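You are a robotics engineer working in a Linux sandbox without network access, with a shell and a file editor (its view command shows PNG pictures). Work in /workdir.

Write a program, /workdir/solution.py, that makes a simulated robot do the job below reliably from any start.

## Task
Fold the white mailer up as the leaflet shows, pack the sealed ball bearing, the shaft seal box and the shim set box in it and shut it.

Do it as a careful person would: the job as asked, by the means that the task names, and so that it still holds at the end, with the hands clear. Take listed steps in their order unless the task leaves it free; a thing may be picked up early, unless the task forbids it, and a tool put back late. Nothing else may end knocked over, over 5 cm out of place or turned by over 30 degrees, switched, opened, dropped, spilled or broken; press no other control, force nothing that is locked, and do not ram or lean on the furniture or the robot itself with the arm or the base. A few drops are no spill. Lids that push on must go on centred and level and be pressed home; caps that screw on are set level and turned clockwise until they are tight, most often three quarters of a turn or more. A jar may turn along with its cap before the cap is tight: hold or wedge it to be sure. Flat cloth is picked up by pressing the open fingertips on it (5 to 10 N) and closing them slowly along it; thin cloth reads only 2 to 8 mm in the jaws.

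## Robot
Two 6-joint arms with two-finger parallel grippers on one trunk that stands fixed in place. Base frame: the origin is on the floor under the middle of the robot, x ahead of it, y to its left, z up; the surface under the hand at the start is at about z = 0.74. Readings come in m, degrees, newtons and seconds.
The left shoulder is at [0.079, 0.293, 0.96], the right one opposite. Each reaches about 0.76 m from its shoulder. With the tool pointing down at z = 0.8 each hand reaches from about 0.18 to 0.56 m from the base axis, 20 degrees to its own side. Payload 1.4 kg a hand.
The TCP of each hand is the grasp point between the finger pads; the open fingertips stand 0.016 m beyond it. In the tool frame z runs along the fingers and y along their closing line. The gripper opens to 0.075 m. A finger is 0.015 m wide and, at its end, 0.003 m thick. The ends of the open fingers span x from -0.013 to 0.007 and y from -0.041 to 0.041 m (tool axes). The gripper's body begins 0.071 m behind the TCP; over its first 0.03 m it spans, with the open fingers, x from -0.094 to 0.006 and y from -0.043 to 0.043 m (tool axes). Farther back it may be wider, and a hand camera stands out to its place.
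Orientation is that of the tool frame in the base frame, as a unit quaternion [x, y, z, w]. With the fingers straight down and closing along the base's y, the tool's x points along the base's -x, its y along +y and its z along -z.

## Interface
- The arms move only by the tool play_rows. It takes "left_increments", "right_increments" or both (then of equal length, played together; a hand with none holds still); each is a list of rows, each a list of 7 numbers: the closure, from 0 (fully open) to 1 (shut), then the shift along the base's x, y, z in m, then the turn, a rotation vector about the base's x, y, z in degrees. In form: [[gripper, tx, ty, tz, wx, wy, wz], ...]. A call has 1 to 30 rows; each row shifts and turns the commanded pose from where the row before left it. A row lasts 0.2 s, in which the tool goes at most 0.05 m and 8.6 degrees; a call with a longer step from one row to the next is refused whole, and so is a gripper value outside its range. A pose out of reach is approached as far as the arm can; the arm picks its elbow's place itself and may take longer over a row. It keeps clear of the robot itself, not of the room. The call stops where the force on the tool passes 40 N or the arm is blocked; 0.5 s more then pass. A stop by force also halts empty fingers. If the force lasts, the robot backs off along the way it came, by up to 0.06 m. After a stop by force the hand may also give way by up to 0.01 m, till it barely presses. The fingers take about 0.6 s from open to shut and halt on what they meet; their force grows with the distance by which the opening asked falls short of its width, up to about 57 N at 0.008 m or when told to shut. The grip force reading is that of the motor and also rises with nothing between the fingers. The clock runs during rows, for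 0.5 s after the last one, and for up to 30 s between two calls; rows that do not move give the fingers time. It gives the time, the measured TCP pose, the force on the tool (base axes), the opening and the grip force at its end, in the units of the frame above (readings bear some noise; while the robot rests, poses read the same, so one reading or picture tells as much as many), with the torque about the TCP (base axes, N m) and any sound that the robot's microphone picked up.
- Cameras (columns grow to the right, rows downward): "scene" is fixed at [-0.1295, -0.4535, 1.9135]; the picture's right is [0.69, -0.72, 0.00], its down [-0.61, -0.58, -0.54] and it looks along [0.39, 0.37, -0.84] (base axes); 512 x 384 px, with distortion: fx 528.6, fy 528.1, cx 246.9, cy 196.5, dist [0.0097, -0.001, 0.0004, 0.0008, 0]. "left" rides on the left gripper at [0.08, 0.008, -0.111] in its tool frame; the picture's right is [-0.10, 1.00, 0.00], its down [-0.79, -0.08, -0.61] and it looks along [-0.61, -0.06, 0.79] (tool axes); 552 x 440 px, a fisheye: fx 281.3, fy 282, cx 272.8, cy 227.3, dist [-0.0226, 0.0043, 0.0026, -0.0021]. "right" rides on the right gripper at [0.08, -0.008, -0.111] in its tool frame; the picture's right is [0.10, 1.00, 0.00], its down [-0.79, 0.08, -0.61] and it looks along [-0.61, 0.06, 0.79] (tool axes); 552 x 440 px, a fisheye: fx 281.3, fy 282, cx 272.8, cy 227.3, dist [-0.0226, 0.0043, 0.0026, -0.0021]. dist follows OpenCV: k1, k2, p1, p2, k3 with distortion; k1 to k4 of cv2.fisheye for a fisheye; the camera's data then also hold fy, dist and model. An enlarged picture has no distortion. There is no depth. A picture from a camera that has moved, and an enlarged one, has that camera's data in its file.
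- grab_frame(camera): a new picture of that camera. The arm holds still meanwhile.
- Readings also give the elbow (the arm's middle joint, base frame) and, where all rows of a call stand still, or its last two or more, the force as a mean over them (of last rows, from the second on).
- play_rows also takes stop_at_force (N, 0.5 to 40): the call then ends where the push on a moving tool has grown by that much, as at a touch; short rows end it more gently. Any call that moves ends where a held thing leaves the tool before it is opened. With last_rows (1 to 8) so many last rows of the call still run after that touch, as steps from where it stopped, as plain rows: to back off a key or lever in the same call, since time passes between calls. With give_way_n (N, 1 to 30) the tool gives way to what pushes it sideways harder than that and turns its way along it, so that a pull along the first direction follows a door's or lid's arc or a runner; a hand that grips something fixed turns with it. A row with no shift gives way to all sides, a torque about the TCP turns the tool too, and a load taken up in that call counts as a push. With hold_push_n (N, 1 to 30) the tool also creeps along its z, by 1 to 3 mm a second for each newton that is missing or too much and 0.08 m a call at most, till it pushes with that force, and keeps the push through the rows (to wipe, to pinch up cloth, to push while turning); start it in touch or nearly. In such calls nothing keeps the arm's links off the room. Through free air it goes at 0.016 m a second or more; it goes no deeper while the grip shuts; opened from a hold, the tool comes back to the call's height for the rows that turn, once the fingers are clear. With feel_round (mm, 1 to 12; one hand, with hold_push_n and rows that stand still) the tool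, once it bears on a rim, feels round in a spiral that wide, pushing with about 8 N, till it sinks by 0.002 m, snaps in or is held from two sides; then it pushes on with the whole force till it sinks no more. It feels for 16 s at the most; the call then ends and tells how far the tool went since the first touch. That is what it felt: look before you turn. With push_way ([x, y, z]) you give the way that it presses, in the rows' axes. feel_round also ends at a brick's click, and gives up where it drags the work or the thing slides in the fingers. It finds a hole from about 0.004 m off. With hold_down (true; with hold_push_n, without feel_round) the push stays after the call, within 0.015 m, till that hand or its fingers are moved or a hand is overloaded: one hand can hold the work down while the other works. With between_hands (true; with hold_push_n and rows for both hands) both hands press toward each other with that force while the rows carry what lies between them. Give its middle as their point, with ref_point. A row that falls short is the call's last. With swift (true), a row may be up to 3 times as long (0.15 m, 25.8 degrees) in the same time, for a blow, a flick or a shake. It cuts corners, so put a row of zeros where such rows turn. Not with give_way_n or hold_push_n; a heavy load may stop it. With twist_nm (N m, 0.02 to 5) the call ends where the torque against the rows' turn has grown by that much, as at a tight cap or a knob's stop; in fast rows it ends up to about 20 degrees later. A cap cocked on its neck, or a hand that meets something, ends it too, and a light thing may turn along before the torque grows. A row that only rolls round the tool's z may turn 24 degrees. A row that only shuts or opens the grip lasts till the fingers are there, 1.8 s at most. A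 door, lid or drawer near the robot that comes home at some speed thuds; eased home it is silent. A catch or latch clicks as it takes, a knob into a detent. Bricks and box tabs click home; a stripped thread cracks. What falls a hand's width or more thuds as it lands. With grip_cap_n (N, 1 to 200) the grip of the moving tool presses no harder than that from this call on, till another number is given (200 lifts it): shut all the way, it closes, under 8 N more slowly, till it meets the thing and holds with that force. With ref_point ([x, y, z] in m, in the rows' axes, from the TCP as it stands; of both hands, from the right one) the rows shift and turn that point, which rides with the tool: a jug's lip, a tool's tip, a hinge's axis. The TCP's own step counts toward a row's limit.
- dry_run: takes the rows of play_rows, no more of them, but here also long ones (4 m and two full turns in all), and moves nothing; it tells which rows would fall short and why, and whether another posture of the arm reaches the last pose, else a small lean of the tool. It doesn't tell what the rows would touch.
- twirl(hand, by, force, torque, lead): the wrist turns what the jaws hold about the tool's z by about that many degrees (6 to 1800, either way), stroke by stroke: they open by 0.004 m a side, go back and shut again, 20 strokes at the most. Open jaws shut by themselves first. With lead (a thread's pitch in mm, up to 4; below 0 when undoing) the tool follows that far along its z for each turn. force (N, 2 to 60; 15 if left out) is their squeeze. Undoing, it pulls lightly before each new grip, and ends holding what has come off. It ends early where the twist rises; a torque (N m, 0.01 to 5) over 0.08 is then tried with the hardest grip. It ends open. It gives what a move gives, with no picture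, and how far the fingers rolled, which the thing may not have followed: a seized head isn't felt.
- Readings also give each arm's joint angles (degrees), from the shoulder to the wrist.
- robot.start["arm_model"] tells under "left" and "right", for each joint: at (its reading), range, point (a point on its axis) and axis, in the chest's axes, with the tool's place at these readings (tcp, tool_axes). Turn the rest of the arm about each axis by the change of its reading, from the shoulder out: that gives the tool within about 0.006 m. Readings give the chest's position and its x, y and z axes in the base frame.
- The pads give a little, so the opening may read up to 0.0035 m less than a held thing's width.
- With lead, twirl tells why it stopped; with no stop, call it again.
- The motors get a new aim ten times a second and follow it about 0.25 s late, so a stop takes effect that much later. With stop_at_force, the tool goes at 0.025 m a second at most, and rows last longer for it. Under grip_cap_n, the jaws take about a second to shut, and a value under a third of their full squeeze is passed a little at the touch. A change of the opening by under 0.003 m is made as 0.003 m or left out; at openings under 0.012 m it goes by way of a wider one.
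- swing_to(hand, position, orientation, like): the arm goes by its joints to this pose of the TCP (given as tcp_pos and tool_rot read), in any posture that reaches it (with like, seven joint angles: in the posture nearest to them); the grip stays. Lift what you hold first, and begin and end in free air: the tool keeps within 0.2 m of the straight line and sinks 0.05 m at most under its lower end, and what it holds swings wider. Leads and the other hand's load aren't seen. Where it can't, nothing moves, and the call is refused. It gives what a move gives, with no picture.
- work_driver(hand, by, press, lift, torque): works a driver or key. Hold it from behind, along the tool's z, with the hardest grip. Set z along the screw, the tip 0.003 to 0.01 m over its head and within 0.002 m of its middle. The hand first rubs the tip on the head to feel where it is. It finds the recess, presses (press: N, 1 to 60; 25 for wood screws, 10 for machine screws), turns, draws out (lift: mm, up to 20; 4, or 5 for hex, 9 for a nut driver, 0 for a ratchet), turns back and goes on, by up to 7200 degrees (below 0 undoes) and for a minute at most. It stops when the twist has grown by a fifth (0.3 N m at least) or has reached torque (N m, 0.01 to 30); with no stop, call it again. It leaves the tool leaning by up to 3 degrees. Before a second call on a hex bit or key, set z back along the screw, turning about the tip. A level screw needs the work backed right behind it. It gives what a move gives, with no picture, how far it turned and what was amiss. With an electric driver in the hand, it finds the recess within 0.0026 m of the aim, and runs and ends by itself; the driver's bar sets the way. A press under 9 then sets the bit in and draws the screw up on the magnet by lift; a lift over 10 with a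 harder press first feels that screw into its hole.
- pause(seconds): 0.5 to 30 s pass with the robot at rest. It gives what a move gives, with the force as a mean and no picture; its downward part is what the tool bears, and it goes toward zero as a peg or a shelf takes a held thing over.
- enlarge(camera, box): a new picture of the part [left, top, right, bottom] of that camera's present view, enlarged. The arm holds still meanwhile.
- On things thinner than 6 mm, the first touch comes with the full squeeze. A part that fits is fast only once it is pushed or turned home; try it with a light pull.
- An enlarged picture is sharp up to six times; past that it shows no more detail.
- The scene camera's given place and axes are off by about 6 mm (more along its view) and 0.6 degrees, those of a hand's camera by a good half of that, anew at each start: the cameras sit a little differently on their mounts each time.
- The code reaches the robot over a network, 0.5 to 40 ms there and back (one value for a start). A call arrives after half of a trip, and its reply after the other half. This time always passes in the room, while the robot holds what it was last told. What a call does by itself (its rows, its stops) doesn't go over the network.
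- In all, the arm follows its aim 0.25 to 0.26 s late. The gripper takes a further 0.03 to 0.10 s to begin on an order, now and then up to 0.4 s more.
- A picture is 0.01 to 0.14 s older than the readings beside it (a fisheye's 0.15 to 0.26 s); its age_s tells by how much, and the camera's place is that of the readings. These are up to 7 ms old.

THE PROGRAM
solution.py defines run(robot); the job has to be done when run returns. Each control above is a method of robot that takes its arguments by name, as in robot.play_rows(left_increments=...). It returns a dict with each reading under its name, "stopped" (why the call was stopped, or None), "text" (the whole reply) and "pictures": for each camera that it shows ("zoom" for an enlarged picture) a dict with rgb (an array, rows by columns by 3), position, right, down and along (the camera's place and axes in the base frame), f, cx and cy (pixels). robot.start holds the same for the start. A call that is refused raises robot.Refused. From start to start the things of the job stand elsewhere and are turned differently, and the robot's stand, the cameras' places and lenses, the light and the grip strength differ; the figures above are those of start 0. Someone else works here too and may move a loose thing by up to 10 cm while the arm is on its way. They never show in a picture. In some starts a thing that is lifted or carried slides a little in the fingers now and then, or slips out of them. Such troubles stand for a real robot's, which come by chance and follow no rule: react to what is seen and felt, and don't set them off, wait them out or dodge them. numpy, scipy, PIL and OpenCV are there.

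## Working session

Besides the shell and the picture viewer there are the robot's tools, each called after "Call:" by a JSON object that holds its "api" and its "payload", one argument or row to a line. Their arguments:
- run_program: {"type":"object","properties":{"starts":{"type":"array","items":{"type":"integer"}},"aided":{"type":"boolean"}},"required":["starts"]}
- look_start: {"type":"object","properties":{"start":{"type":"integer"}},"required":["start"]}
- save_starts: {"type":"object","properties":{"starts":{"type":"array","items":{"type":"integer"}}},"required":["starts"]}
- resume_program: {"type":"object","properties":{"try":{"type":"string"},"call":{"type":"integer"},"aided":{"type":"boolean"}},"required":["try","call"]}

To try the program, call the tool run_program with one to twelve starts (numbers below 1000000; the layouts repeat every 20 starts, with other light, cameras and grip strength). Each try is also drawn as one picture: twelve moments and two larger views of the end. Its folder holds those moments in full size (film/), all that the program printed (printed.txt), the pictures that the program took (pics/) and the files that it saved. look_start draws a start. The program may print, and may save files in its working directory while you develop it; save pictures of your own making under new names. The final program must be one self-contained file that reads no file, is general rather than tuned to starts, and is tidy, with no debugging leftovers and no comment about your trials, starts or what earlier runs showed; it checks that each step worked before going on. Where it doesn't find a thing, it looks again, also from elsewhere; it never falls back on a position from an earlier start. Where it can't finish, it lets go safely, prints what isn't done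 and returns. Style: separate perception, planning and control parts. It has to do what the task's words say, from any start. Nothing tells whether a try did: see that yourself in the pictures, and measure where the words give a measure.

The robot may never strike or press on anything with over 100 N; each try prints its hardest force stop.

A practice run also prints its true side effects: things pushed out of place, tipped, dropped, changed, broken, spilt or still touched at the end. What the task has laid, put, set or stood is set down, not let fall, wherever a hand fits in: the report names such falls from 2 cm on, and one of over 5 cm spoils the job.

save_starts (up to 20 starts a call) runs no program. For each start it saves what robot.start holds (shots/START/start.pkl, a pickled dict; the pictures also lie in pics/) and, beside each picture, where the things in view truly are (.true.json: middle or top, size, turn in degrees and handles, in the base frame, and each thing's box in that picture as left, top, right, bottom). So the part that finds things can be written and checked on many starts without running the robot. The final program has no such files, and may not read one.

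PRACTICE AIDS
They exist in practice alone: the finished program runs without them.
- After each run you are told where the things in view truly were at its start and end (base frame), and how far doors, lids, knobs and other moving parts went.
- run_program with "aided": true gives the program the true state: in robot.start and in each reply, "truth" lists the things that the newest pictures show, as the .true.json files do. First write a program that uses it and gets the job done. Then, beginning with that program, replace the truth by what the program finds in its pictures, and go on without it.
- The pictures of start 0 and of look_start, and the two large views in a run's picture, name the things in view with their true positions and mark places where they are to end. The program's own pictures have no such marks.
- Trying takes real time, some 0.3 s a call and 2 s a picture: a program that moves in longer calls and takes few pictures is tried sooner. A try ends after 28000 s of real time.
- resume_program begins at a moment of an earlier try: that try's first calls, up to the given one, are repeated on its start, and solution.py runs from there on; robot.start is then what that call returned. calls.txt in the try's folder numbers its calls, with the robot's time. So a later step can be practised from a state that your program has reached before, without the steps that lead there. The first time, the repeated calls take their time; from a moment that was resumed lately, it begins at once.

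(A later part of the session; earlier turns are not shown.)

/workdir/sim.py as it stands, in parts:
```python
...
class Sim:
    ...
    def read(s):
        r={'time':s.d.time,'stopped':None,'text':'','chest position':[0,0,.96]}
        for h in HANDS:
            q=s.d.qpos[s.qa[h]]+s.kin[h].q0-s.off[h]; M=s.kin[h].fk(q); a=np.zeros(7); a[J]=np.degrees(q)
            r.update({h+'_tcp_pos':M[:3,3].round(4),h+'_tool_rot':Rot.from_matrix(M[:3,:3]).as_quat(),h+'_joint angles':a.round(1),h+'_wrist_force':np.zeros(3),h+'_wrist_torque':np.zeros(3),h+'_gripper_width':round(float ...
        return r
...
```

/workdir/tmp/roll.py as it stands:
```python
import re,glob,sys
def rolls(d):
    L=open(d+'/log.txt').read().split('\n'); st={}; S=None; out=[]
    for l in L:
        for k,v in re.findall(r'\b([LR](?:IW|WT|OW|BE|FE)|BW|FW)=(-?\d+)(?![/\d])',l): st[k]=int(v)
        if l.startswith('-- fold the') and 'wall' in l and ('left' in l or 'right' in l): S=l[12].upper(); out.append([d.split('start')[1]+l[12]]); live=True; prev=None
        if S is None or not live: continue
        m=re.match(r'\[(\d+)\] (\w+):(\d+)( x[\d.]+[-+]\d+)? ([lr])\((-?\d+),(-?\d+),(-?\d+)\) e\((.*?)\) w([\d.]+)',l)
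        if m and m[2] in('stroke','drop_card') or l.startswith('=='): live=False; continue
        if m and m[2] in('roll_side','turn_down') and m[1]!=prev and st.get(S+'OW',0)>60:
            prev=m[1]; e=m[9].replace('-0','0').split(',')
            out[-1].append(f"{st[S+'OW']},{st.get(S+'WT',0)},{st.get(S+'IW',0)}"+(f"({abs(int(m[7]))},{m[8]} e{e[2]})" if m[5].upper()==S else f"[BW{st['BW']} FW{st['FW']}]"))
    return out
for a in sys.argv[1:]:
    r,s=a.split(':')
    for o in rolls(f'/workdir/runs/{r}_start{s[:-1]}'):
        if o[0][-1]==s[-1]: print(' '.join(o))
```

Call:
{"api": "run_program", "payload": {
  "starts": [29,41,42,34,45,24,62,66],
  "aided": true
}}

```text
start 29: the program ran to its end; ended at 640 s after 334 calls; force stops 0; side effects: none; picture: runs/069_start29/film.png
truly, at the start (base frame, m): white mailer middle [0.321, 0.035, 0.741], turned -93.0 degrees; sealed ball bearing middle [0.525, 0.222, 0.75], turned -56.0 degrees; white mailer inside top [0.325, 0.035, 0.743], turned -93.0 degrees; shaft seal box middle [0.441, -0.243, 0.749], turned -121.0 degrees; shim set box middle [0.575, -0.214, 0.748], turned -51.0 degrees; white mailer left outer wall middle [0.328, 0.165, 0.741], turned to 0.0 degrees (shut 90.0, open 0.0); white mailer right inner wall middle [0.31, -0.163, 0.741], turned to 0.0 degrees (shut 90.0, open 0.0); white mailer left wall top middle [0.33, 0.2, 0.741], turned to 0.0 degrees (shut 90.0, open 0.0); white mailer left front ear middle [0.236, 0.163, 0.741], turned to -0.0 degrees (shut 90.0, open 0.0); white mailer right wall top middle [0.312, -0.129, 0.741], turned to 0.0 degrees (shut 90.0, open 0.0); white mailer front wall middle [0.228, 0.04, 0.741], turned to 0.0 degrees (shut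 90.0, open 0.0); white mailer left back ear middle [0.419, 0.153, 0.741], turned to 0.0 degrees (shut 90.0, open 0.0); white mailer right back ear middle [0.406, -0.092, 0.741], turned to 0.0 degrees (shut 90.0, open 0.0); white mailer back wall middle [0.414, 0.03, 0.741], turned to -0.0 degrees (shut 90.0, open 0.0); white mailer left inner wall middle [0.332, 0.234, 0.741], turned to 0.0 degrees (shut 90.0, open 0.0); white mailer right outer wall middle [0.314, -0.094, 0.741], turned to 0.0 degrees (shut 90.0, open 0.0)
truly, at the end (base frame, m): white mailer middle [0.376, -0.001, 0.768], turned -90.0 degrees; sealed ball bearing middle [0.525, 0.222, 0.75], turned -56.0 degrees; white mailer inside top [0.381, -0.001, 0.768], turned -90.0 degrees; shaft seal box middle [0.301, -0.266, 0.749], turned -90.0 degrees; shim set box middle [0.546, -0.243, 0.748], turned 0.0 degrees; white mailer left wall top middle [0.4, 0.136, 0.816], turned to 42.1 degrees (shut 90.0, open 0.0); white mailer left inner wall middle [0.406, 0.107, 0.827], turned to 67.7 degrees (shut 90.0, open 0.0); white mailer right front ear middle [0.356, -0.099, 0.815], turned to 83.0 degrees (shut 90.0, open 0.0); white mailer left front ear middle [0.357, 0.097, 0.814], turned to 83.9 degrees (shut 90.0, open 0.0); white mailer left outer wall middle [0.388, 0.117, 0.79], turned to 51.7 degrees (shut 90.0, open 0.0); white mailer right wall top middle [0.375, -0.166, 0.769], turned to 0.2 degrees (shut 90.0, open 0.0); white mailer right inner wall middle [0.375, -0.2, 0.769], turned to 0.1 degrees (shut 90.0, open 0.0); white mailer right outer wall middle [0.375, -0.131, 0.769], turned to 0.2 degrees (shut 90.0, open 0.0); white mailer front wall middle [0.331, 0.0, 0.824], turned to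 83.1 degrees (shut 90.0, open 0.0); white mailer left back ear middle [0.433, 0.097, 0.782], turned to 83.3 degrees (shut 90.0, open 0.0); white mailer right back ear middle [0.432, -0.101, 0.782], turned to 79.8 degrees (shut 90.0, open 0.0)
truly, parts that move: white mailer left outer wall turns from 90 (shut) to 0 (open) degrees: 0 at the start, -1.7 to 90.4 on the way, 51.7 at the end; white mailer right inner wall turns from 90 (shut) to 0 (open) degrees: 0 at the start, 0 to 0.4 on the way, 0.1 at the end; white mailer left wall top turns from 90 (shut) to 0 (open) degrees: 0 at the start, -0.2 to 75.3 on the way, 42.1 at the end; white mailer left front ear turns from 90 (shut) to 0 (open) degrees: -0 at the start, -31.2 to 152 on the way, 83.9 at the end; white mailer right wall top turns from 90 (shut) to 0 (open) degrees: 0 at the start, -0.2 to 0.2 on the way, 0.2 at the end; white mailer front wall turns from 90 (shut) to 0 (open) degrees: 0 at the start, 0 to 147.9 on the way, 83.1 at the end; white mailer left back ear turns from 90 (shut) to 0 (open) degrees: 0 at the start, -28.8 to 150.7 on the way, 83.3 at the end; white mailer right back ear turns from 90 (shut) to 0 (open) degrees: 0 at the start, -28.8 to 150.6 on the way, 79.8 at the end
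TROUBLE the mailer was lost from sight

start 41: the program ran to its end; ended at 1093 s after 523 calls; force stops 1, the hardest at 42 N; side effects: none; picture: runs/069_start41/film.png
truly, at the start (base frame, m): white mailer middle [0.341, 0.045, 0.741], turned -57.0 degrees; sealed ball bearing middle [0.456, 0.328, 0.75], turned -172.0 degrees; white mailer inside top [0.345, 0.047, 0.743], turned -57.0 degrees; shaft seal box middle [0.394, -0.22, 0.749], turned -129.0 degrees; shim set box middle [0.561, -0.183, 0.748], turned 88.0 degrees; white mailer left outer wall middle [0.271, 0.154, 0.741], turned to 0.0 degrees (shut 90.0, open 0.0); white mailer left wall top middle [0.252, 0.184, 0.741], turned to 0.0 degrees (shut 90.0, open 0.0); white mailer left back ear middle [0.352, 0.198, 0.741], turned to 0.0 degrees (shut 90.0, open 0.0); white mailer back wall middle [0.419, 0.096, 0.741], turned to -0.0 degrees (shut 90.0, open 0.0); white mailer left front ear middle [0.198, 0.098, 0.741], turned to -0.0 degrees (shut 90.0, open 0.0); white mailer left inner wall middle [0.233, 0.212, 0.741], turned to 0.0 degrees (shut 90.0, open 0.0); white mailer front wall middle [0.263, -0.005, 0.741], turned to 0.0 degrees (shut 90.0, open 0.0); white mailer left lid wing middle [0.437, 0.239, 0.741], turned to 0.0 degrees (shut 90.0, open 0.0); white mailer lid middle [0.496, 0.146, 0.741], turned to -0.0 degrees (shut 90.0, open 0.0); white mailer right outer wall middle [0.412, -0.064, 0.741], turned to 0.0 degrees (shut 90.0, open 0.0); white mailer right back ear middle [0.485, -0.008, 0.741], turned to 0.0 degrees (shut 90.0, open 0.0)
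truly, at the end (base frame, m): white mailer middle [0.399, 0.03, 0.741], turned -94.0 degrees; sealed ball bearing middle [0.456, 0.328, 0.75], turned -172.0 degrees; white mailer inside top [0.403, 0.03, 0.743], turned -94.0 degrees; shaft seal box middle [0.305, -0.268, 0.749], turned 180.0 degrees; shim set box middle [0.508, -0.25, 0.748], turned -1.0 degrees; white mailer left inner wall middle [0.406, 0.139, 0.809], turned to 69.9 degrees (shut 90.0, open 0.0); white mailer left wall top middle [0.408, 0.167, 0.795], turned to 36.4 degrees (shut 90.0, open 0.0); white mailer left front ear middle [0.368, 0.13, 0.774], turned to 84.1 degrees (shut 90.0, open 0.0); white mailer right front ear middle [0.355, -0.065, 0.774], turned to 82.3 degrees (shut 90.0, open 0.0); white mailer left outer wall middle [0.407, 0.148, 0.766], turned to 51.8 degrees (shut 90.0, open 0.0); white mailer left back ear middle [0.448, 0.125, 0.778], turned to 83.4 degrees (shut 90.0, open 0.0); white mailer right back ear middle [0.436, -0.079, 0.777], turned to 66.2 degrees (shut 90.0, open 0.0); white mailer right outer wall middle [0.39, -0.099, 0.742], turned to 0.0 degrees (shut 90.0, open 0.0); white mailer right wall top middle [0.387, -0.134, 0.742], turned to 0.0 degrees (shut 90.0, open 0.0); white mailer right inner wall middle [0.385, -0.168, 0.742], turned to 0.1 degrees (shut 90.0, open 0.0); white mailer right lid wing middle [0.525, -0.083, 0.832], turned to 41.8 degrees (shut 90.0, open 0.0)
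truly, parts that move: white mailer left outer wall turns from 90 (shut) to 0 (open) degrees: 0 at the start, -5.1 to 90.5 on the way, 51.8 at the end; white mailer left wall top turns from 90 (shut) to 0 (open) degrees: 0 at the start, -0.1 to 80.6 on the way, 36.4 at the end; white mailer left back ear turns from 90 (shut) to 0 (open) degrees: 0 at the start, -32.1 to 151.6 on the way, 83.4 at the end; white mailer back wall turns from 90 (shut) to 0 (open) degrees: -0 at the start, -0 to 148.4 on the way, 75.2 at the end; white mailer left front ear turns from 90 (shut) to 0 (open) degrees: -0 at the start, -29.7 to 152.5 on the way, 84.1 at the end; white mailer left inner wall turns from 90 (shut) to 0 (open) degrees: 0 at the start, -1.6 to 119.9 on the way, 69.9 at the end; white mailer front wall turns from 90 (shut) to 0 (open) degrees: 0 at the start, 0 to 147.6 on the way, 84.4 at the end; white mailer left lid wing turns from 90 (shut) to 0 (open) degrees: 0 at the start, 0 to 0.3 on the way, 0.2 at the end
TROUBLE the left wall would not lock

start 42: the program ran to its end; ended at 1099 s after 566 calls; force stops 0; side effects: none; picture: runs/069_start42/film.png
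truly, at the start (base frame, m): white mailer middle [0.293, 0.004, 0.741], turned -80.0 degrees; sealed ball bearing middle [0.493, 0.26, 0.75], turned 142.0 degrees; white mailer inside top [0.297, 0.005, 0.743], turned -80.0 degrees; shaft seal box middle [0.572, -0.191, 0.749], turned -109.0 degrees; shim set box middle [0.426, -0.263, 0.748], turned -108.0 degrees; white mailer right inner wall middle [0.329, -0.192, 0.741], turned to 0.0 degrees (shut 90.0, open 0.0); white mailer left outer wall middle [0.269, 0.132, 0.741], turned to 0.0 degrees (shut 90.0, open 0.0); white mailer right wall top middle [0.323, -0.158, 0.741], turned to 0.0 degrees (shut 90.0, open 0.0); white mailer left back ear middle [0.361, 0.141, 0.741], turned to 0.0 degrees (shut 90.0, open 0.0); white mailer left wall top middle [0.263, 0.166, 0.741], turned to 0.0 degrees (shut 90.0, open 0.0); white mailer right outer wall middle [0.316, -0.124, 0.741], turned to 0.0 degrees (shut 90.0, open 0.0); white mailer left inner wall middle [0.257, 0.2, 0.741], turned to 0.0 degrees (shut 90.0, open 0.0); white mailer right back ear middle [0.405, -0.1, 0.741], turned to 0.0 degrees (shut 90.0, open 0.0); white mailer left front ear middle [0.181, 0.108, 0.741], turned to -0.0 degrees (shut 90.0, open 0.0); white mailer back wall middle [0.384, 0.021, 0.741], turned to -0.0 degrees (shut 90.0, open 0.0); white mailer right front ear middle [0.225, -0.133, 0.741], turned to -0.0 degrees (shut 90.0, open 0.0)
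truly, at the end (base frame, m): head bolt middle [0.345, 0.47, 0.769], turned 90.0 degrees; head bolt middle [0.295, 0.47, 0.769], turned 90.0 degrees; head bolt middle [0.395, 0.47, 0.769], turned 90.0 degrees; head bolt middle [0.445, 0.47, 0.769], turned 90.0 degrees; white mailer right wall top middle [0.359, -0.096, 0.805], turned to 90.4 degrees (shut 90.0, open 0.0); white mailer left wall top middle [0.377, 0.094, 0.805], turned to 90.0 degrees (shut 90.0, open 0.0); white mailer right outer wall middle [0.359, -0.099, 0.773], turned to 89.6 degrees (shut 90.0, open 0.0); white mailer right inner wall middle [0.36, -0.092, 0.773], turned to 89.0 degrees (shut 90.0, open 0.0); white mailer left outer wall middle [0.377, 0.097, 0.773], turned to 89.6 degrees (shut 90.0, open 0.0); white mailer left lid wing middle [0.376, 0.086, 0.779], turned to 89.1 degrees (shut 90.0, open 0.0); white mailer left inner wall middle [0.376, 0.09, 0.773], turned to 89.3 degrees (shut 90.0, open 0.0); twin-port head middle [0.32, 0.6, 0.762], turned -90.0 degrees; valve plate middle [0.475, 0.6, 0.749], turned -90.0 degrees; white mailer lid middle [0.368, -0.001, 0.802], turned to 91.0 degrees (shut 90.0, open 0.0); white mailer front wall middle [0.306, 0.005, 0.773], turned to 89.2 degrees (shut 90.0, open 0.0); white mailer back wall middle [0.429, -0.006, 0.773], turned to 91.2 degrees (shut 90.0, open 0.0)
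truly, parts that move: white mailer right inner wall turns from 90 (shut) to 0 (open) degrees: 0 at the start, -0.4 to 100.1 on the way, 89 at the end; white mailer left outer wall turns from 90 (shut) to 0 (open) degrees: 0 at the start, -3.8 to 90.4 on the way, 89.6 at the end; white mailer right wall top turns from 90 (shut) to 0 (open) degrees: 0 at the start, -0.5 to 98.4 on the way, 90.4 at the end; white mailer left back ear turns from 90 (shut) to 0 (open) degrees: 0 at the start, -27.1 to 150.9 on the way, 89.6 at the end; white mailer left wall top turns from 90 (shut) to 0 (open) degrees: 0 at the start, -0.2 to 91.2 on the way, 90 at the end; white mailer right outer wall turns from 90 (shut) to 0 (open) degrees: 0 at the start, -6.1 to 90.4 on the way, 89.6 at the end; white mailer left inner wall turns from 90 (shut) to 0 (open) degrees: 0 at the start, 0 to 109.6 on the way, 89.3 at the end; white mailer right back ear turns from 90 (shut) to 0 (open) degrees: 0 at the start, -27.1 to 151.8 on the way, 89.6 at the end

start 34: the program ran to its end; ended at 1027 s after 516 calls; force stops 2, the hardest at 54 N; side effects: none; picture: runs/069_start34/film.png
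truly, at the start (base frame, m): white mailer middle [0.28, -0.091, 0.741], turned -120.0 degrees; sealed ball bearing middle [0.501, 0.244, 0.75], turned -80.0 degrees; white mailer inside top [0.283, -0.093, 0.743], turned -120.0 degrees; shaft seal box middle [0.474, -0.355, 0.749], turned 36.0 degrees; shim set box middle [0.283, -0.357, 0.748], turned -31.0 degrees; white mailer left front ear middle [0.261, 0.061, 0.741], turned to -0.0 degrees (shut 90.0, open 0.0); white mailer left outer wall middle [0.345, 0.022, 0.741], turned to 0.0 degrees (shut 90.0, open 0.0); white mailer left wall top middle [0.362, 0.052, 0.741], turned to 0.0 degrees (shut 90.0, open 0.0); white mailer front wall middle [0.2, -0.045, 0.741], turned to 0.0 degrees (shut 90.0, open 0.0); white mailer left inner wall middle [0.379, 0.082, 0.741], turned to 0.0 degrees (shut 90.0, open 0.0); white mailer left back ear middle [0.42, -0.03, 0.741], turned to 0.0 degrees (shut 90.0, open 0.0); white mailer right back ear middle [0.299, -0.243, 0.741], turned to 0.0 degrees (shut 90.0, open 0.0); white mailer back wall middle [0.361, -0.137, 0.741], turned to -0.0 degrees (shut 90.0, open 0.0); white mailer right lid wing middle [0.386, -0.279, 0.741], turned to 0.0 degrees (shut 90.0, open 0.0); white mailer right wall top middle [0.198, -0.234, 0.741], turned to 0.0 degrees (shut 90.0, open 0.0); white mailer right outer wall middle [0.215, -0.204, 0.741], turned to 0.0 degrees (shut 90.0, open 0.0)
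truly, at the end (base frame, m): white mailer middle [0.465, 0.036, 0.741], turned -89.0 degrees; sealed ball bearing middle [0.501, 0.244, 0.75], turned -80.0 degrees; white mailer inside top [0.469, 0.036, 0.743], turned -89.0 degrees; shaft seal box middle [0.474, -0.355, 0.749], turned 36.0 degrees; shim set box middle [0.283, -0.357, 0.748], turned -31.0 degrees; white mailer left inner wall middle [0.463, 0.147, 0.812], turned to 73.6 degrees (shut 90.0, open 0.0); white mailer left wall top middle [0.463, 0.174, 0.795], turned to 27.7 degrees (shut 90.0, open 0.0); white mailer right front ear middle [0.43, -0.063, 0.774], turned to 82.5 degrees (shut 90.0, open 0.0); white mailer left front ear middle [0.427, 0.133, 0.774], turned to 84.0 degrees (shut 90.0, open 0.0); white mailer left outer wall middle [0.463, 0.154, 0.766], turned to 51.9 degrees (shut 90.0, open 0.0); white mailer right back ear middle [0.51, -0.07, 0.776], turned to 65.8 degrees (shut 90.0, open 0.0); white mailer left back ear middle [0.504, 0.135, 0.776], turned to 82.9 degrees (shut 90.0, open 0.0); white mailer right lid wing middle [0.592, -0.067, 0.839], turned to 41.0 degrees (shut 90.0, open 0.0); white mailer right outer wall middle [0.468, -0.094, 0.742], turned to 0.0 degrees (shut 90.0, open 0.0); white mailer right wall top middle [0.468, -0.129, 0.742], turned to 0.1 degrees (shut 90.0, open 0.0); white mailer left lid wing middle [0.594, 0.149, 0.825], turned to 0.0 degrees (shut 90.0, open 0.0)
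truly, parts that move: white mailer left front ear turns from 90 (shut) to 0 (open) degrees: -0 at the start, -28.8 to 152 on the way, 84 at the end; white mailer left outer wall turns from 90 (shut) to 0 (open) degrees: 0 at the start, -6 to 90.5 on the way, 51.9 at the end; white mailer left wall top turns from 90 (shut) to 0 (open) degrees: 0 at the start, -0.2 to 76.6 on the way, 27.7 at the end; white mailer front wall turns from 90 (shut) to 0 (open) degrees: 0 at the start, 0 to 147.3 on the way, 85.5 at the end; white mailer left inner wall turns from 90 (shut) to 0 (open) degrees: 0 at the start, 0 to 124.6 on the way, 73.6 at the end; white mailer left back ear turns from 90 (shut) to 0 (open) degrees: 0 at the start, -24.9 to 151.5 on the way, 82.9 at the end; white mailer right back ear turns from 90 (shut) to 0 (open) degrees: 0 at the start, -24.9 to 151 on the way, 65.8 at the end; white mailer back wall turns from 90 (shut) to 0 (open) degrees: -0 at the start, -0 to 145.4 on the way, 75.2 at the end
TROUBLE the left wall would not lock

start 45: the program ran to its end; ended at 552 s after 279 calls; force stops 0; side effects: none; picture: runs/069_start45/film.png
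truly, at the start (base frame, m): white mailer middle [0.351, -0.009, 0.741], turned -100.0 degrees; sealed ball bearing middle [0.501, 0.242, 0.75], turned 137.0 degrees; white mailer inside top [0.355, -0.01, 0.743], turned -100.0 degrees; shaft seal box middle [0.364, -0.31, 0.749], turned -55.0 degrees; shim set box middle [0.567, -0.254, 0.748], turned -25.0 degrees; white mailer right inner wall middle [0.315, -0.205, 0.741], turned to 0.0 degrees (shut 90.0, open 0.0); white mailer right wall top middle [0.322, -0.171, 0.741], turned to 0.0 degrees (shut 90.0, open 0.0); white mailer left outer wall middle [0.375, 0.119, 0.741], turned to 0.0 degrees (shut 90.0, open 0.0); white mailer left front ear middle [0.283, 0.128, 0.741], turned to -0.0 degrees (shut 90.0, open 0.0); white mailer right outer wall middle [0.328, -0.137, 0.741], turned to 0.0 degrees (shut 90.0, open 0.0); white mailer left wall top middle [0.381, 0.153, 0.741], turned to 0.0 degrees (shut 90.0, open 0.0); white mailer front wall middle [0.26, 0.008, 0.741], turned to 0.0 degrees (shut 90.0, open 0.0); white mailer right back ear middle [0.419, -0.146, 0.741], turned to 0.0 degrees (shut 90.0, open 0.0); white mailer left inner wall middle [0.387, 0.187, 0.741], turned to 0.0 degrees (shut 90.0, open 0.0); white mailer left back ear middle [0.464, 0.095, 0.741], turned to 0.0 degrees (shut 90.0, open 0.0); white mailer right front ear middle [0.239, -0.113, 0.741], turned to -0.0 degrees (shut 90.0, open 0.0)
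truly, at the end (base frame, m): white mailer middle [0.38, -0.006, 0.768], turned -89.0 degrees; sealed ball bearing middle [0.501, 0.242, 0.75], turned 137.0 degrees; white mailer inside top [0.384, -0.006, 0.768], turned -89.0 degrees; shaft seal box middle [0.365, -0.314, 0.749], turned -90.0 degrees; shim set box middle [0.567, -0.254, 0.748], turned -25.0 degrees; white mailer left wall top middle [0.401, 0.131, 0.816], turned to 40.8 degrees (shut 90.0, open 0.0); white mailer right front ear middle [0.361, -0.104, 0.816], turned to 83.1 degrees (shut 90.0, open 0.0); white mailer left inner wall middle [0.407, 0.102, 0.828], turned to 69.1 degrees (shut 90.0, open 0.0); white mailer left front ear middle [0.359, 0.091, 0.815], turned to 84.3 degrees (shut 90.0, open 0.0); white mailer left outer wall middle [0.389, 0.112, 0.79], turned to 51.8 degrees (shut 90.0, open 0.0); white mailer right wall top middle [0.382, -0.171, 0.769], turned to 0.2 degrees (shut 90.0, open 0.0); white mailer right inner wall middle [0.382, -0.205, 0.77], turned to 0.1 degrees (shut 90.0, open 0.0); white mailer right outer wall middle [0.381, -0.136, 0.769], turned to 0.2 degrees (shut 90.0, open 0.0); white mailer front wall middle [0.334, -0.007, 0.825], turned to 82.0 degrees (shut 90.0, open 0.0); white mailer left back ear middle [0.434, 0.093, 0.782], turned to 82.6 degrees (shut 90.0, open 0.0); white mailer right back ear middle [0.437, -0.105, 0.782], turned to 80.4 degrees (shut 90.0, open 0.0)
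truly, parts that move: white mailer right inner wall turns from 90 (shut) to 0 (open) degrees: 0 at the start, 0 to 3 on the way, 0.1 at the end; white mailer right wall top turns from 90 (shut) to 0 (open) degrees: 0 at the start, -0.1 to 1.9 on the way, 0.2 at the end; white mailer left outer wall turns from 90 (shut) to 0 (open) degrees: 0 at the start, -2 to 90.2 on the way, 51.8 at the end; white mailer left front ear turns from 90 (shut) to 0 (open) degrees: -0 at the start, -33.5 to 152.6 on the way, 84.3 at the end; white mailer right outer wall turns from 90 (shut) to 0 (open) degrees: 0 at the start, -6.6 to 1.2 on the way, 0.2 at the end; white mailer left wall top turns from 90 (shut) to 0 (open) degrees: 0 at the start, -0.2 to 75.5 on the way, 40.8 at the end; white mailer front wall turns from 90 (shut) to 0 (open) degrees: 0 at the start, 0 to 148.4 on the way, 82 at the end; white mailer right back ear turns from 90 (shut) to 0 (open) degrees: 0 at the start, -28.4 to 151.7 on the way, 80.4 at the end
TROUBLE the mailer was lost from sight

start 24: the program ran to its end; ended at 1058 s after 527 calls; force stops 1, the hardest at 62 N; side effects: none; picture: runs/069_start24/film.png
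truly, at the start (base frame, m): white mailer middle [0.335, 0.08, 0.741], turned -113.0 degrees; sealed ball bearing middle [0.525, 0.217, 0.75], turned 180.0 degrees; white mailer inside top [0.339, 0.078, 0.743], turned -113.0 degrees; shaft seal box middle [0.533, -0.231, 0.749], turned 131.0 degrees; shim set box middle [0.387, -0.243, 0.748], turned 66.0 degrees; white mailer left outer wall middle [0.386, 0.199, 0.741], turned to 0.0 degrees (shut 90.0, open 0.0); white mailer left wall top middle [0.399, 0.231, 0.741], turned to 0.0 degrees (shut 90.0, open 0.0); white mailer left front ear middle [0.298, 0.228, 0.741], turned to -0.0 degrees (shut 90.0, open 0.0); white mailer left back ear middle [0.467, 0.157, 0.741], turned to 0.0 degrees (shut 90.0, open 0.0); white mailer left inner wall middle [0.413, 0.263, 0.741], turned to 0.0 degrees (shut 90.0, open 0.0); white mailer front wall middle [0.25, 0.116, 0.741], turned to 0.0 degrees (shut 90.0, open 0.0); white mailer back wall middle [0.421, 0.043, 0.741], turned to -0.0 degrees (shut 90.0, open 0.0); white mailer left lid wing middle [0.549, 0.109, 0.741], turned to 0.0 degrees (shut 90.0, open 0.0); white mailer lid middle [0.505, 0.008, 0.741], turned to -0.0 degrees (shut 90.0, open 0.0); white mailer right outer wall middle [0.284, -0.04, 0.741], turned to 0.0 degrees (shut 90.0, open 0.0); white mailer right front ear middle [0.203, 0.003, 0.741], turned to -0.0 degrees (shut 90.0, open 0.0)
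truly, at the end (base frame, m): white mailer middle [0.41, 0.034, 0.742], turned -90.0 degrees; sealed ball bearing middle [0.587, 0.264, 0.75], turned 179.0 degrees; white mailer inside top [0.414, 0.034, 0.743], turned -90.0 degrees; shaft seal box middle [0.506, -0.248, 0.749], turned 90.0 degrees; shim set box middle [0.386, -0.303, 0.748], turned 0.0 degrees; white mailer left inner wall middle [0.411, 0.143, 0.809], turned to 72.2 degrees (shut 90.0, open 0.0); white mailer left wall top middle [0.411, 0.172, 0.795], turned to 35.8 degrees (shut 90.0, open 0.0); white mailer left front ear middle [0.374, 0.133, 0.774], turned to 83.7 degrees (shut 90.0, open 0.0); white mailer right front ear middle [0.373, -0.064, 0.774], turned to 82.8 degrees (shut 90.0, open 0.0); white mailer left outer wall middle [0.411, 0.152, 0.766], turned to 51.8 degrees (shut 90.0, open 0.0); white mailer right back ear middle [0.454, -0.072, 0.777], turned to 66.3 degrees (shut 90.0, open 0.0); white mailer left back ear middle [0.454, 0.132, 0.778], turned to 83.2 degrees (shut 90.0, open 0.0); white mailer right outer wall middle [0.409, -0.096, 0.742], turned to -0.0 degrees (shut 90.0, open 0.0); white mailer right lid wing middle [0.542, -0.071, 0.834], turned to 42.8 degrees (shut 90.0, open 0.0); white mailer right wall top middle [0.409, -0.13, 0.742], turned to 0.1 degrees (shut 90.0, open 0.0); white mailer right inner wall middle [0.409, -0.165, 0.742], turned to 0.2 degrees (shut 90.0, open 0.0)
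truly, parts that move: white mailer left outer wall turns from 90 (shut) to 0 (open) degrees: 0 at the start, -2.4 to 90.5 on the way, 51.8 at the end; white mailer left wall top turns from 90 (shut) to 0 (open) degrees: 0 at the start, -0.2 to 72.2 on the way, 35.8 at the end; white mailer left front ear turns from 90 (shut) to 0 (open) degrees: -0 at the start, -28.6 to 151.6 on the way, 83.7 at the end; white mailer left back ear turns from 90 (shut) to 0 (open) degrees: 0 at the start, -32.1 to 151.2 on the way, 83.2 at the end; white mailer left inner wall turns from 90 (shut) to 0 (open) degrees: 0 at the start, 0 to 121.6 on the way, 72.2 at the end; white mailer front wall turns from 90 (shut) to 0 (open) degrees: 0 at the start, 0 to 147.4 on the way, 85.2 at the end; white mailer back wall turns from 90 (shut) to 0 (open) degrees: -0 at the start, -0 to 148.2 on the way, 74.9 at the end; white mailer left lid wing turns from 90 (shut) to 0 (open) degrees: 0 at the start, 0 to 0.2 on the way, 0.2 at the end
TROUBLE the left wall would not lock

start 62: the program ran to its end; ended at 385 s after 207 calls; force stops 0; side effects: none; picture: runs/069_start62/film.png
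truly, at the start (base frame, m): white mailer middle [0.293, 0.004, 0.741], turned -80.0 degrees; sealed ball bearing middle [0.493, 0.26, 0.75], turned 142.0 degrees; white mailer inside top [0.297, 0.005, 0.743], turned -80.0 degrees; shaft seal box middle [0.572, -0.191, 0.749], turned -109.0 degrees; shim set box middle [0.426, -0.263, 0.748], turned -108.0 degrees; white mailer left back ear middle [0.361, 0.141, 0.741], turned to 0.0 degrees (shut 90.0, open 0.0); white mailer left outer wall middle [0.269, 0.132, 0.741], turned to 0.0 degrees (shut 90.0, open 0.0); white mailer left wall top middle [0.263, 0.166, 0.741], turned to 0.0 degrees (shut 90.0, open 0.0); white mailer back wall middle [0.384, 0.021, 0.741], turned to -0.0 degrees (shut 90.0, open 0.0); white mailer right wall top middle [0.323, -0.158, 0.741], turned to 0.0 degrees (shut 90.0, open 0.0); white mailer right inner wall middle [0.329, -0.192, 0.741], turned to 0.0 degrees (shut 90.0, open 0.0); white mailer right outer wall middle [0.316, -0.124, 0.741], turned to 0.0 degrees (shut 90.0, open 0.0); white mailer left inner wall middle [0.257, 0.2, 0.741], turned to 0.0 degrees (shut 90.0, open 0.0); white mailer right front ear middle [0.225, -0.133, 0.741], turned to -0.0 degrees (shut 90.0, open 0.0); white mailer left front ear middle [0.181, 0.108, 0.741], turned to -0.0 degrees (shut 90.0, open 0.0); white mailer left lid wing middle [0.455, 0.146, 0.741], turned to 0.0 degrees (shut 90.0, open 0.0)
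truly, at the end (base frame, m): white mailer middle [0.367, -0.001, 0.741], turned -92.0 degrees; sealed ball bearing middle [0.493, 0.26, 0.75], turned 142.0 degrees; white mailer inside top [0.371, -0.001, 0.743], turned -92.0 degrees; shaft seal box middle [0.559, -0.251, 0.749], turned -89.0 degrees; shim set box middle [0.483, -0.292, 0.748], turned -180.0 degrees; white mailer right lid wing middle [0.502, -0.112, 0.829], turned to 39.7 degrees (shut 90.0, open 0.0); white mailer right back ear middle [0.44, -0.126, 0.768], turned to -13.5 degrees (shut 90.0, open 0.0); white mailer left outer wall middle [0.372, 0.129, 0.742], turned to 0.0 degrees (shut 90.0, open 0.0); white mailer right outer wall middle [0.362, -0.131, 0.742], turned to 0.0 degrees (shut 90.0, open 0.0); white mailer left wall top middle [0.374, 0.164, 0.742], turned to 0.1 degrees (shut 90.0, open 0.0); white mailer left back ear middle [0.45, 0.117, 0.768], turned to -13.5 degrees (shut 90.0, open 0.0); white mailer right wall top middle [0.36, -0.166, 0.742], turned to 0.1 degrees (shut 90.0, open 0.0); white mailer left front ear middle [0.28, 0.125, 0.742], turned to 0.0 degrees (shut 90.0, open 0.0); white mailer left inner wall middle [0.375, 0.198, 0.742], turned to -0.0 degrees (shut 90.0, open 0.0); white mailer right inner wall middle [0.359, -0.2, 0.742], turned to -0.0 degrees (shut 90.0, open 0.0); white mailer left lid wing middle [0.514, 0.103, 0.814], turned to 0.1 degrees (shut 90.0, open 0.0)
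truly, parts that move: white mailer left back ear turns from 90 (shut) to 0 (open) degrees: 0 at the start, -31.9 to 0 on the way, -13.5 at the end; white mailer left outer wall turns from 90 (shut) to 0 (open) degrees: 0 at the start, 0 to 0 on the way, 0 at the end; white mailer left wall top turns from 90 (shut) to 0 (open) degrees: 0 at the start, 0 to 0.2 on the way, 0.1 at the end; white mailer back wall turns from 90 (shut) to 0 (open) degrees: -0 at the start, -0 to 148 on the way, 69.9 at the end; white mailer right wall top turns from 90 (shut) to 0 (open) degrees: 0 at the start, 0 to 0.1 on the way, 0.1 at the end; white mailer right inner wall turns from 90 (shut) to 0 (open) degrees: 0 at the start, 0 to 0 on the way, -0 at the end; white mailer right outer wall turns from 90 (shut) to 0 (open) degrees: 0 at the start, 0 to 0 on the way, 0 at the end; white mailer left inner wall turns from 90 (shut) to 0 (open) degrees: 0 at the start, 0 to 0 on the way, -0 at the end
TROUBLE the front wall would not stay folded

start 66: the program ran to its end; ended at 1079 s after 491 calls; force stops 0; side effects: none; picture: runs/069_start66/film.png
truly, at the start (base frame, m): white mailer middle [0.361, -0.029, 0.741], turned -75.0 degrees; sealed ball bearing middle [0.508, 0.228, 0.75], turned -120.0 degrees; white mailer inside top [0.364, -0.028, 0.743], turned -75.0 degrees; shaft seal box middle [0.62, -0.307, 0.749], turned -147.0 degrees; shim set box middle [0.408, -0.376, 0.748], turned 144.0 degrees; white mailer left front ear middle [0.241, 0.066, 0.741], turned to -0.0 degrees (shut 90.0, open 0.0); white mailer left outer wall middle [0.328, 0.096, 0.741], turned to 0.0 degrees (shut 90.0, open 0.0); white mailer right front ear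 middle [0.303, -0.171, 0.741], turned to -0.0 degrees (shut 90.0, open 0.0); white mailer left wall top middle [0.319, 0.13, 0.741], turned to 0.0 degrees (shut 90.0, open 0.0); white mailer right inner wall middle [0.411, -0.222, 0.741], turned to 0.0 degrees (shut 90.0, open 0.0); white mailer right wall top middle [0.402, -0.189, 0.741], turned to 0.0 degrees (shut 90.0, open 0.0); white mailer left inner wall middle [0.31, 0.163, 0.741], turned to 0.0 degrees (shut 90.0, open 0.0); white mailer front wall middle [0.271, -0.053, 0.741], turned to 0.0 degrees (shut 90.0, open 0.0); white mailer right outer wall middle [0.393, -0.155, 0.741], turned to 0.0 degrees (shut 90.0, open 0.0); white mailer left back ear middle [0.418, 0.112, 0.741], turned to 0.0 degrees (shut 90.0, open 0.0); white mailer back wall middle [0.451, -0.006, 0.741], turned to -0.0 degrees (shut 90.0, open 0.0)
truly, at the end (base frame, m): white mailer middle [0.398, 0.038, 0.769], turned -84.0 degrees; sealed ball bearing middle [0.508, 0.228, 0.75], turned -120.0 degrees; white mailer inside top [0.402, 0.038, 0.768], turned -84.0 degrees; shaft seal box middle [0.62, -0.307, 0.749], turned -147.0 degrees; shim set box middle [0.408, -0.376, 0.748], turned 144.0 degrees; white mailer left front ear middle [0.367, 0.133, 0.817], turned to 83.3 degrees (shut 90.0, open 0.0); white mailer left inner wall middle [0.416, 0.149, 0.829], turned to 72.7 degrees (shut 90.0, open 0.0); white mailer left wall top middle [0.407, 0.177, 0.816], turned to 34.4 degrees (shut 90.0, open 0.0); white mailer right front ear middle [0.387, -0.062, 0.818], turned to 83.5 degrees (shut 90.0, open 0.0); white mailer left outer wall middle [0.397, 0.156, 0.791], turned to 51.8 degrees (shut 90.0, open 0.0); white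 mailer right wall top middle [0.415, -0.126, 0.769], turned to 0.3 degrees (shut 90.0, open 0.0); white mailer right inner wall middle [0.419, -0.16, 0.769], turned to 0.2 degrees (shut 90.0, open 0.0); white mailer right outer wall middle [0.412, -0.092, 0.769], turned to -0.1 degrees (shut 90.0, open 0.0); white mailer front wall middle [0.351, 0.033, 0.826], turned to 79.0 degrees (shut 90.0, open 0.0); white mailer left back ear middle [0.444, 0.142, 0.782], turned to 82.7 degrees (shut 90.0, open 0.0); white mailer right back ear middle [0.466, -0.06, 0.782], turned to 70.6 degrees (shut 90.0, open 0.0)
truly, parts that move: white mailer left front ear turns from 90 (shut) to 0 (open) degrees: -0 at the start, -27.9 to 151.9 on the way, 83.3 at the end; white mailer left outer wall turns from 90 (shut) to 0 (open) degrees: 0 at the start, -6.4 to 90.5 on the way, 51.8 at the end; white mailer right front ear turns from 90 (shut) to 0 (open) degrees: -0 at the start, -27.9 to 151.8 on the way, 83.5 at the end; white mailer left wall top turns from 90 (shut) to 0 (open) degrees: 0 at the start, -0.1 to 66.3 on the way, 34.4 at the end; white mailer right inner wall turns from 90 (shut) to 0 (open) degrees: 0 at the start, 0 to 4.1 on the way, 0.2 at the end; white mailer right wall top turns from 90 (shut) to 0 (open) degrees: 0 at the start, -0.2 to 2.5 on the way, 0.3 at the end; white mailer left inner wall turns from 90 (shut) to 0 (open) degrees: 0 at the start, 0 to 122.1 on the way, 72.7 at the end; white mailer front wall turns from 90 (shut) to 0 (open) degrees: 0 at the start, 0 to 147 on the way, 79 at the end
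TROUBLE the mailer was lost from sight
```

```bash
cd /workdir; for s in 29 41 42 34 45 24 66; do echo "-- $s"; grep -E "turn_down" runs/069_start$s/log.txt | uniq -w5 | head -5 | sed 's/turn_down:[0-9]* //' | cut -c1-130; done
```

```text
-- 29
[294] r(24,-98,42) e(-2,1,0) w2.0 LBE=90 LWT=59 box=374,0,1,y-3,t0 ez=29
[296] x1.0+0 l(-9,76,51) e(-3,-1,4) w56.6 LWT=75 box=374,-1,0,y-3,t0 ez=30
[298] x1.1+0 l(-8,76,38) e(-1,-0,0) w49.0 LIW=48
[299] x1.1+0 l(-7,76,25) e(0,-2,-0) w43.1 LIW=67
[300] x1.0+0 l(-8,80,16) e(0,-2,-1) w35.1 LIW=80
-- 41
[269] r(28,-96,43) e(2,3,1) w2.0 LBE=90 LWT=61 box=370,-3,0,y-1,t0 ez=30
[271] x1.0+0 l(-8,78,46) e(-2,1,-0) w55.5 LFE=89 LIW=26 LOW=87 LWT=76 box=371,-3,1,y-1,t0 ez=29
[272] x1.0-0 l(-7,76,39) e(-1,-0,1) w48.5 LIW=40 LWT=81
[273] x1.0+0 l(-7,78,27) e(0,-0,1) w42.0 LIW=60
[274] x1.0+0 l(-8,80,15) e(0,-2,-2) w37.0 LIW=75 LWT=78 box=371,-3,0,y-1,t0 ez=30
-- 42
[279] r(22,-98,42) e(-5,1,0) w2.0 LBE=90 LOW=87 LWT=66 RBE=81 box=378,-1,1,y-2,t1 ez=30
[281] x1.0+0 l(-7,77,51) e(-1,0,5) w55.4 LWT=78 box=377,-3,0,y-3,t0
[282] x1.1+1 l(-6,76,37) e(1,0,-1) w51.4 LIW=40 LWT=83 box=378,-3,0,y-3,t0
[283] x1.1+0 l(-6,76,27) e(2,-2,1) w43.5 LIW=57
[284] x1.1+1 l(-6,80,16) e(2,-1,-1) w34.5 LIW=73
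-- 34
[248] r(28,-97,46) e(1,2,4) w1.9 LBE=90 LWT=63 RBE=81 box=388,-1,3,y-2,t2 ez=31
[249] x1.0+0 l(-6,77,46) e(-1,-0,-1) w55.8 LIW=32 LOW=85 LWT=74 box=386,-3,1,y-3,t0 ez=29
[250] x1.0-0 l(-7,75,39) e(-0,-1,1) w50.5 LIW=44 LWT=77
[251] x1.0+0 l(-6,76,25) e(1,-2,-1) w44.0 LIW=67 LOW=87 LWT=73 box=386,-4,0,y-3,t0 ez=30
[252] x1.0-0 l(-6,79,16) e(2,-2,-1) w36.6 LIW=81
-- 45
[240] r(22,-97,41) e(-4,1,-1) w2.0 LBE=89 LOW=86 LWT=56 RBE=81 box=375,-5,0,y-3,t0 ez=30
[241] x1.0+0 l(-7,76,47) e(-2,-0,0) w55.9 LIW=35 LOW=88 LWT=69 box=375,-6,1,y-3,t0 ez=29
[242] x1.0-0 l(-7,76,39) e(-0,0,0) w49.5 LIW=51 LWT=72 box=375,-6,0,y-3,t0 ez=30
[243] x1.0+0 l(-8,76,27) e(-0,-2,1) w43.5 LIW=64 LWT=75 box=376,-6,0,y-3,t0
[244] x1.0+0 l(-9,80,17) e(-1,-2,-1) w36.2 LIW=78
-- 24
[265] r(25,-98,43) e(-1,1,0) w2.0 LOW=83 LWT=63 RBE=81 box=373,1,1,y-1,t0 ez=29
[266] x1.0+0 l(-5,79,45) e(1,3,-1) w55.4 LIW=41 LOW=79 LWT=72 box=373,0,0,y-2,t0 ez=30
[267] x0.9-0 l(-5,78,40) e(2,2,2) w49.1 LIW=73 LOW=82 LWT=53
[268] x1.0+0 l(-5,78,34) e(3,-0,8) w42.7 LIW=104 LOW=86 LWT=33
[270] x1.2+3 l(-8,80,12) e(1,-2,-3) w35.0 LBE=90 LIW=110 LOW=88 LWT=44 box=373,0,1,y-2,t0 ez=29
-- 66
[229] r(24,-97,39) e(-2,2,-3) w2.0 LBE=90 LWT=49 box=372,-2,1,y-2,t0 ez=29
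[230] x1.0+0 l(-8,75,50) e(-2,-2,3) w56.0 LIW=33 LWT=64 box=373,-2,0,y-2,t0 ez=30
[231] x1.1+0 l(-8,75,40) e(-1,-2,2) w49.6 LIW=53 box=373,-3,0,y-2,t0
[232] x1.1+1 l(-8,76,25) e(-0,-2,0) w42.0 LIW=75 LWT=66
[233] x1.1+1 l(-9,79,14) e(-1,-3,-2) w37.1 LIW=87
```

```bash
cd /workdir && python3 tmp/roll.py 069:29l 069:41l 069:42l 069:24l 069:66l 060:41l 060:45l 060:24l 057:24l 057:26l | cut -c1-330; grep -E "^(==|--|  LOOK|  NOTE|\[[0-9]+\] start_front)" runs/069_start62/log.txt | uniq -w5 | sed -n '/fold the front/,$p' | head -16 | cut -c1-140
```

```text
29l 67,28,6(131,89 e-2) 87,28,6(100,84 e-1) 90,42,12(83,71 e0) 90,57,16(76,58 e1) 90,59,18[BW72 FW86] 90,75,18(76,51 e4) 90,75,48(76,38 e0) 90,75,67(76,25 e0) 90,75,80(80,16 e-1) 90,69,110(93,7 e-5)
41l 66,28,6(132,90 e-1) 87,28,6(99,85 e1) 90,44,12(85,68 e-2) 90,59,18(79,54 e-1) 90,61,20[BW73 FW85] 87,76,26(78,46 e0) 87,81,40(76,39 e1) 87,81,60(78,27 e1) 87,78,75(80,15 e-2) 90,72,108(92,13 e0)
42l 63,34,6(132,92 e0) 81,37,8(100,86 e2) 90,44,12(82,71 e1) 90,58,15(76,58 e3) 87,66,17[BW72 FW85] 87,78,17(77,51 e5) 87,83,40(76,37 e-1) 87,83,57(76,27 e1) 87,83,73(80,16 e-1) 90,71,109(92,14 e1)
24l 61,37,6(132,92 e1) 78,42,9(100,86 e2) 85,53,11(83,69 e0) 85,58,24(77,56 e1) 83,63,28[BW72 FW85] 79,72,41(79,45 e-1) 82,53,73(78,40 e2) 86,33,104(78,34 e8) 88,44,110(80,12 e-3) 90,61,119(92,6 e-6)
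66l 62,36,6(133,91 e-1) 80,39,8(101,85 e1) 90,45,11(82,70 e1) 90,47,27(75,58 e2) 90,49,30[BW67 FW85] 90,64,33(75,50 e3) 90,64,53(75,40 e2) 90,66,75(76,25 e0) 90,66,87(79,14 e-2) 90,66,114(92,6 e-6)
41l 62,36,8(132,91 e0) 79,40,10(100,85 e1) 89,44,12(83,70 e0) 89,58,18(77,57 e1) 89,64,18[BW73 FW84] 89,85,18(74,42 e-1) 89,94,21(72,36 e1) 89,98,42(76,24 e-1) 89,98,53(77,19 e0) 89,81,86(87,15 e2) 89,81,86[BW73 FW86]
45l 62,38,6(130,89 e-2) 82,38,6(101,85 e0) 88,48,11(82,70 e0) 90,51,22(75,59 e2) 90,54,24[BW69 FW86] 90,83,24(73,39 e-4) 90,95,22(71,34 e-2) 90,99,37(73,28 e2) 90,99,52(76,19 e1) 90,76,104(89,15 e2)
24l 61,38,6(132,90 e-1) 80,41,8(100,85 e1) 86,51,12(83,70 e1) 86,53,28(76,56 e1) 86,55,35[BW70 FW85] 86,70,39(74,40 e-3) 86,78,46(74,34 e-2) 86,74,67(77,26 e0) 88,74,79(81,18 e-1) 90,69,111(93,11 e-2)
24l 78,42,8(100,86 e2) 85,52,12(83,70 e0) 85,56,25(77,56 e1) 85,60,29[BW72 FW85] 85,79,31(75,39 e-4) 90,87,31(73,35 e-1) 88,95,43(76,26 e1) 88,97,54(80,19 e0) 90,70,110(93,15 e2)
26l 62,37,9(131,89 e-3) 80,39,9(100,83 e-1) 87,47,13(82,69 e0) 87,50,28(76,56 e1) 87,52,33[BW68 FW85] 87,72,35(74,40 e-3) 90,84,35(72,34 e-2) 90,92,45(75,26 e0) 90,94,58(78,19 e0) 90,80,100(89,15 e2) 90,80,100[BW68 FW88] 90,80,100(90,85 e0)
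-- fold the front wall
  NOTE 143 ["right hand out of reach, approached as far as the arm can: row 9 (row 9: the arm would meet the robot's body; short by 0.006 m 
[143] start_front_wall:286 r(-91,-56,2) e(1,2,1) w74 
[144] start_front_wall:287 r(-90,-56,3) e(-0,1,2) w65 box=378,0,1,y0,t0
[145] start_front_wall:288 r(-69,-60,15) e(11,-3,-12) w18 
[146] start_front_wall:289 r(-86,-52,33) e(3,6,-2) w75 box=377,-1,0,y-1,t0 ez=27
  LOOK[150] True m527 q0.60 at 376,-1,y-1 off -1,-0,y0.3 FW=0/0 0.9s
  NOTE 153 ["right hand out of reach, approached as far as the arm can: row 9 (row 9: the arm would meet the robot's body; short by 0.007 m 
[153] start_front_wall:286 r(-92,-57,2) e(-0,0,1) w74 box=377,-1,1,y-1,t0 ez=26
[154] start_front_wall:287 r(-90,-56,2) e(-1,1,1) w68 box=376,-1,1,y-1,t0
[155] start_front_wall:288 r(-66,-60,13) e(13,-3,-14) w12 box=375,-1,1,y-1,t0
[156] start_front_wall:289 r(-85,-52,34) e(4,6,-0) w75 box=375,-1,0,y-1,t0 ez=27
  LOOK[160] True m525 q0.60 at 373,-1,y-1 off -2,-0,y0.1 FW=0/0 0.9s
  NOTE 164 ["right hand out of reach, approached as far as the arm can: row 9 (row 9: the arm would meet the robot's body; short by 0.009 m 
[164] start_front_wall:286 r(-91,-56,3) e(1,1,2) w74 
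[165] start_front_wall:287 r(-90,-57,4) e(-0,1,2) w68 box=374,-1,1,y-1,t0 ez=26
```

```bash
cd /workdir && diff <(sed -n '/def on_side/,/def side_roll/p' src_060/c_plan.py) <(sed -n '/def on_side/,/def side_roll/p' src/c_plan.py); diff <(sed -n '/def front_start/,/def front_lift/p' src_060/c_plan.py) <(sed -n '/def front_start/,/def front_lift/p' src/c_plan.py); python3 - <<'E'
import glob
for f in sorted(glob.glob('src/[ab]_*.py')): exec(open(f).read())
for n in ('left inner wall','left wall top','left back ear','back wall'): print(n,PANELS[n])
E
for s in 29 41 42 34 45 24 66; do echo "$s $(grep -c 'LOOK.* FW=' runs/069_start$s/log.txt) $(grep -E 'start_front_wall' runs/069_start$s/log.txt | uniq -w5 | sed -n 3p | cut -d' ' -f3-8) $(grep -E 'NOTE' runs/069_start$s/log.txt | grep -c 'meet the robot')"; done; grep -E "^== (fold the left ears)" runs/069_start*/log.txt | cut -c1-60
```

```text
2c2,4
<         """The inner fingertip on the inner wall, when the side's three creases have that turn in all."""
---
>         """The inner fingertip on the inner wall, when the side's three creases have that turn in all.
> 
>         On the way down it slides toward the free edge: its drag creases the wall's top, which then presses the tabs home."""
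4c6
<         depth = ramp(turn, (65, 40), (110, 43), (135, 44), (180, 44), (245, 55), (270, 52))
---
>         depth = ramp(turn, (65, 40), (110, 43), (135, 44), (167, 44), (190, 37), (240, 55), (270, 52))
4c4
<             rot, turn = tool(90, 8, lean), effort * crease_moment(190, 3 - lean)
---
>             rot, turn = tool(95, 8, lean), effort * crease_moment(190, 3 - lean)
left inner wall Panel(parent='left wall top', hinge=(0, 168), axis=(1, 0), outline=[(-58.5, 168), (58.5, 168), (55.8, 228.9), (-55.8, 228.9)])
left wall top Panel(parent='left outer wall', hinge=(0, 161.4), axis=(1, 0), outline=[(-58.6, 161.4), (58.6, 161.4), (58.5, 168), (-58.5, 168)])
left back ear Panel(parent='back wall', hinge=(0, 94.8), axis=(1, 0), outline=[(64.6, 94.8), (122, 94.8), (120.1, 127.5), (106, 152.3), (69, 152.3), (64.6, 148.2)])
back wall Panel(parent='floor', hinge=(61.5, 0), axis=(0, -1), outline=[(61.5, -95), (124.8, -95), (124.8, 95), (61.5, 95)])
29 4 r(-73,-60,18) e(7,-3,-9) w23 FW=7 2
41 2 r(-88,-60,32) e(-8,-3,5) w59 FW=44 box=369,-3,0,y-1,t0 ez=27 1
42 3 r(-79,-60,21) e(0,-2,-6) w35 FW=10 box=379,1,1,y-1,t0 2
34 3 r(-75,-59,22) e(5,-1,-5) w37 FW=8 0
45 4 r(-72,-60,19) e(8,-3,-8) w29 FW=5 2
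24 2 r(-88,-61,32) e(-9,-3,5) w59 FW=45 box=371,2,0,y0,t0 ez=28 1
66 5 r(-68,-58,13) e(11,-1,-14) w9 FW=8 0
runs/069_start24/log.txt:== fold the left ears: call 234 t=4
runs/069_start29/log.txt:== fold the left ears: call 247 t=4
runs/069_start34/log.txt:== fold the left ears: call 217 t=3
runs/069_start41/log.txt:== fold the left ears: call 223 t=4
runs/069_start42/log.txt:== fold the left ears: call 247 t=4
runs/069_start45/log.txt:== fold the left ears: call 209 t=3
runs/069_start66/log.txt:== fold the left ears: call 196 t=3
```

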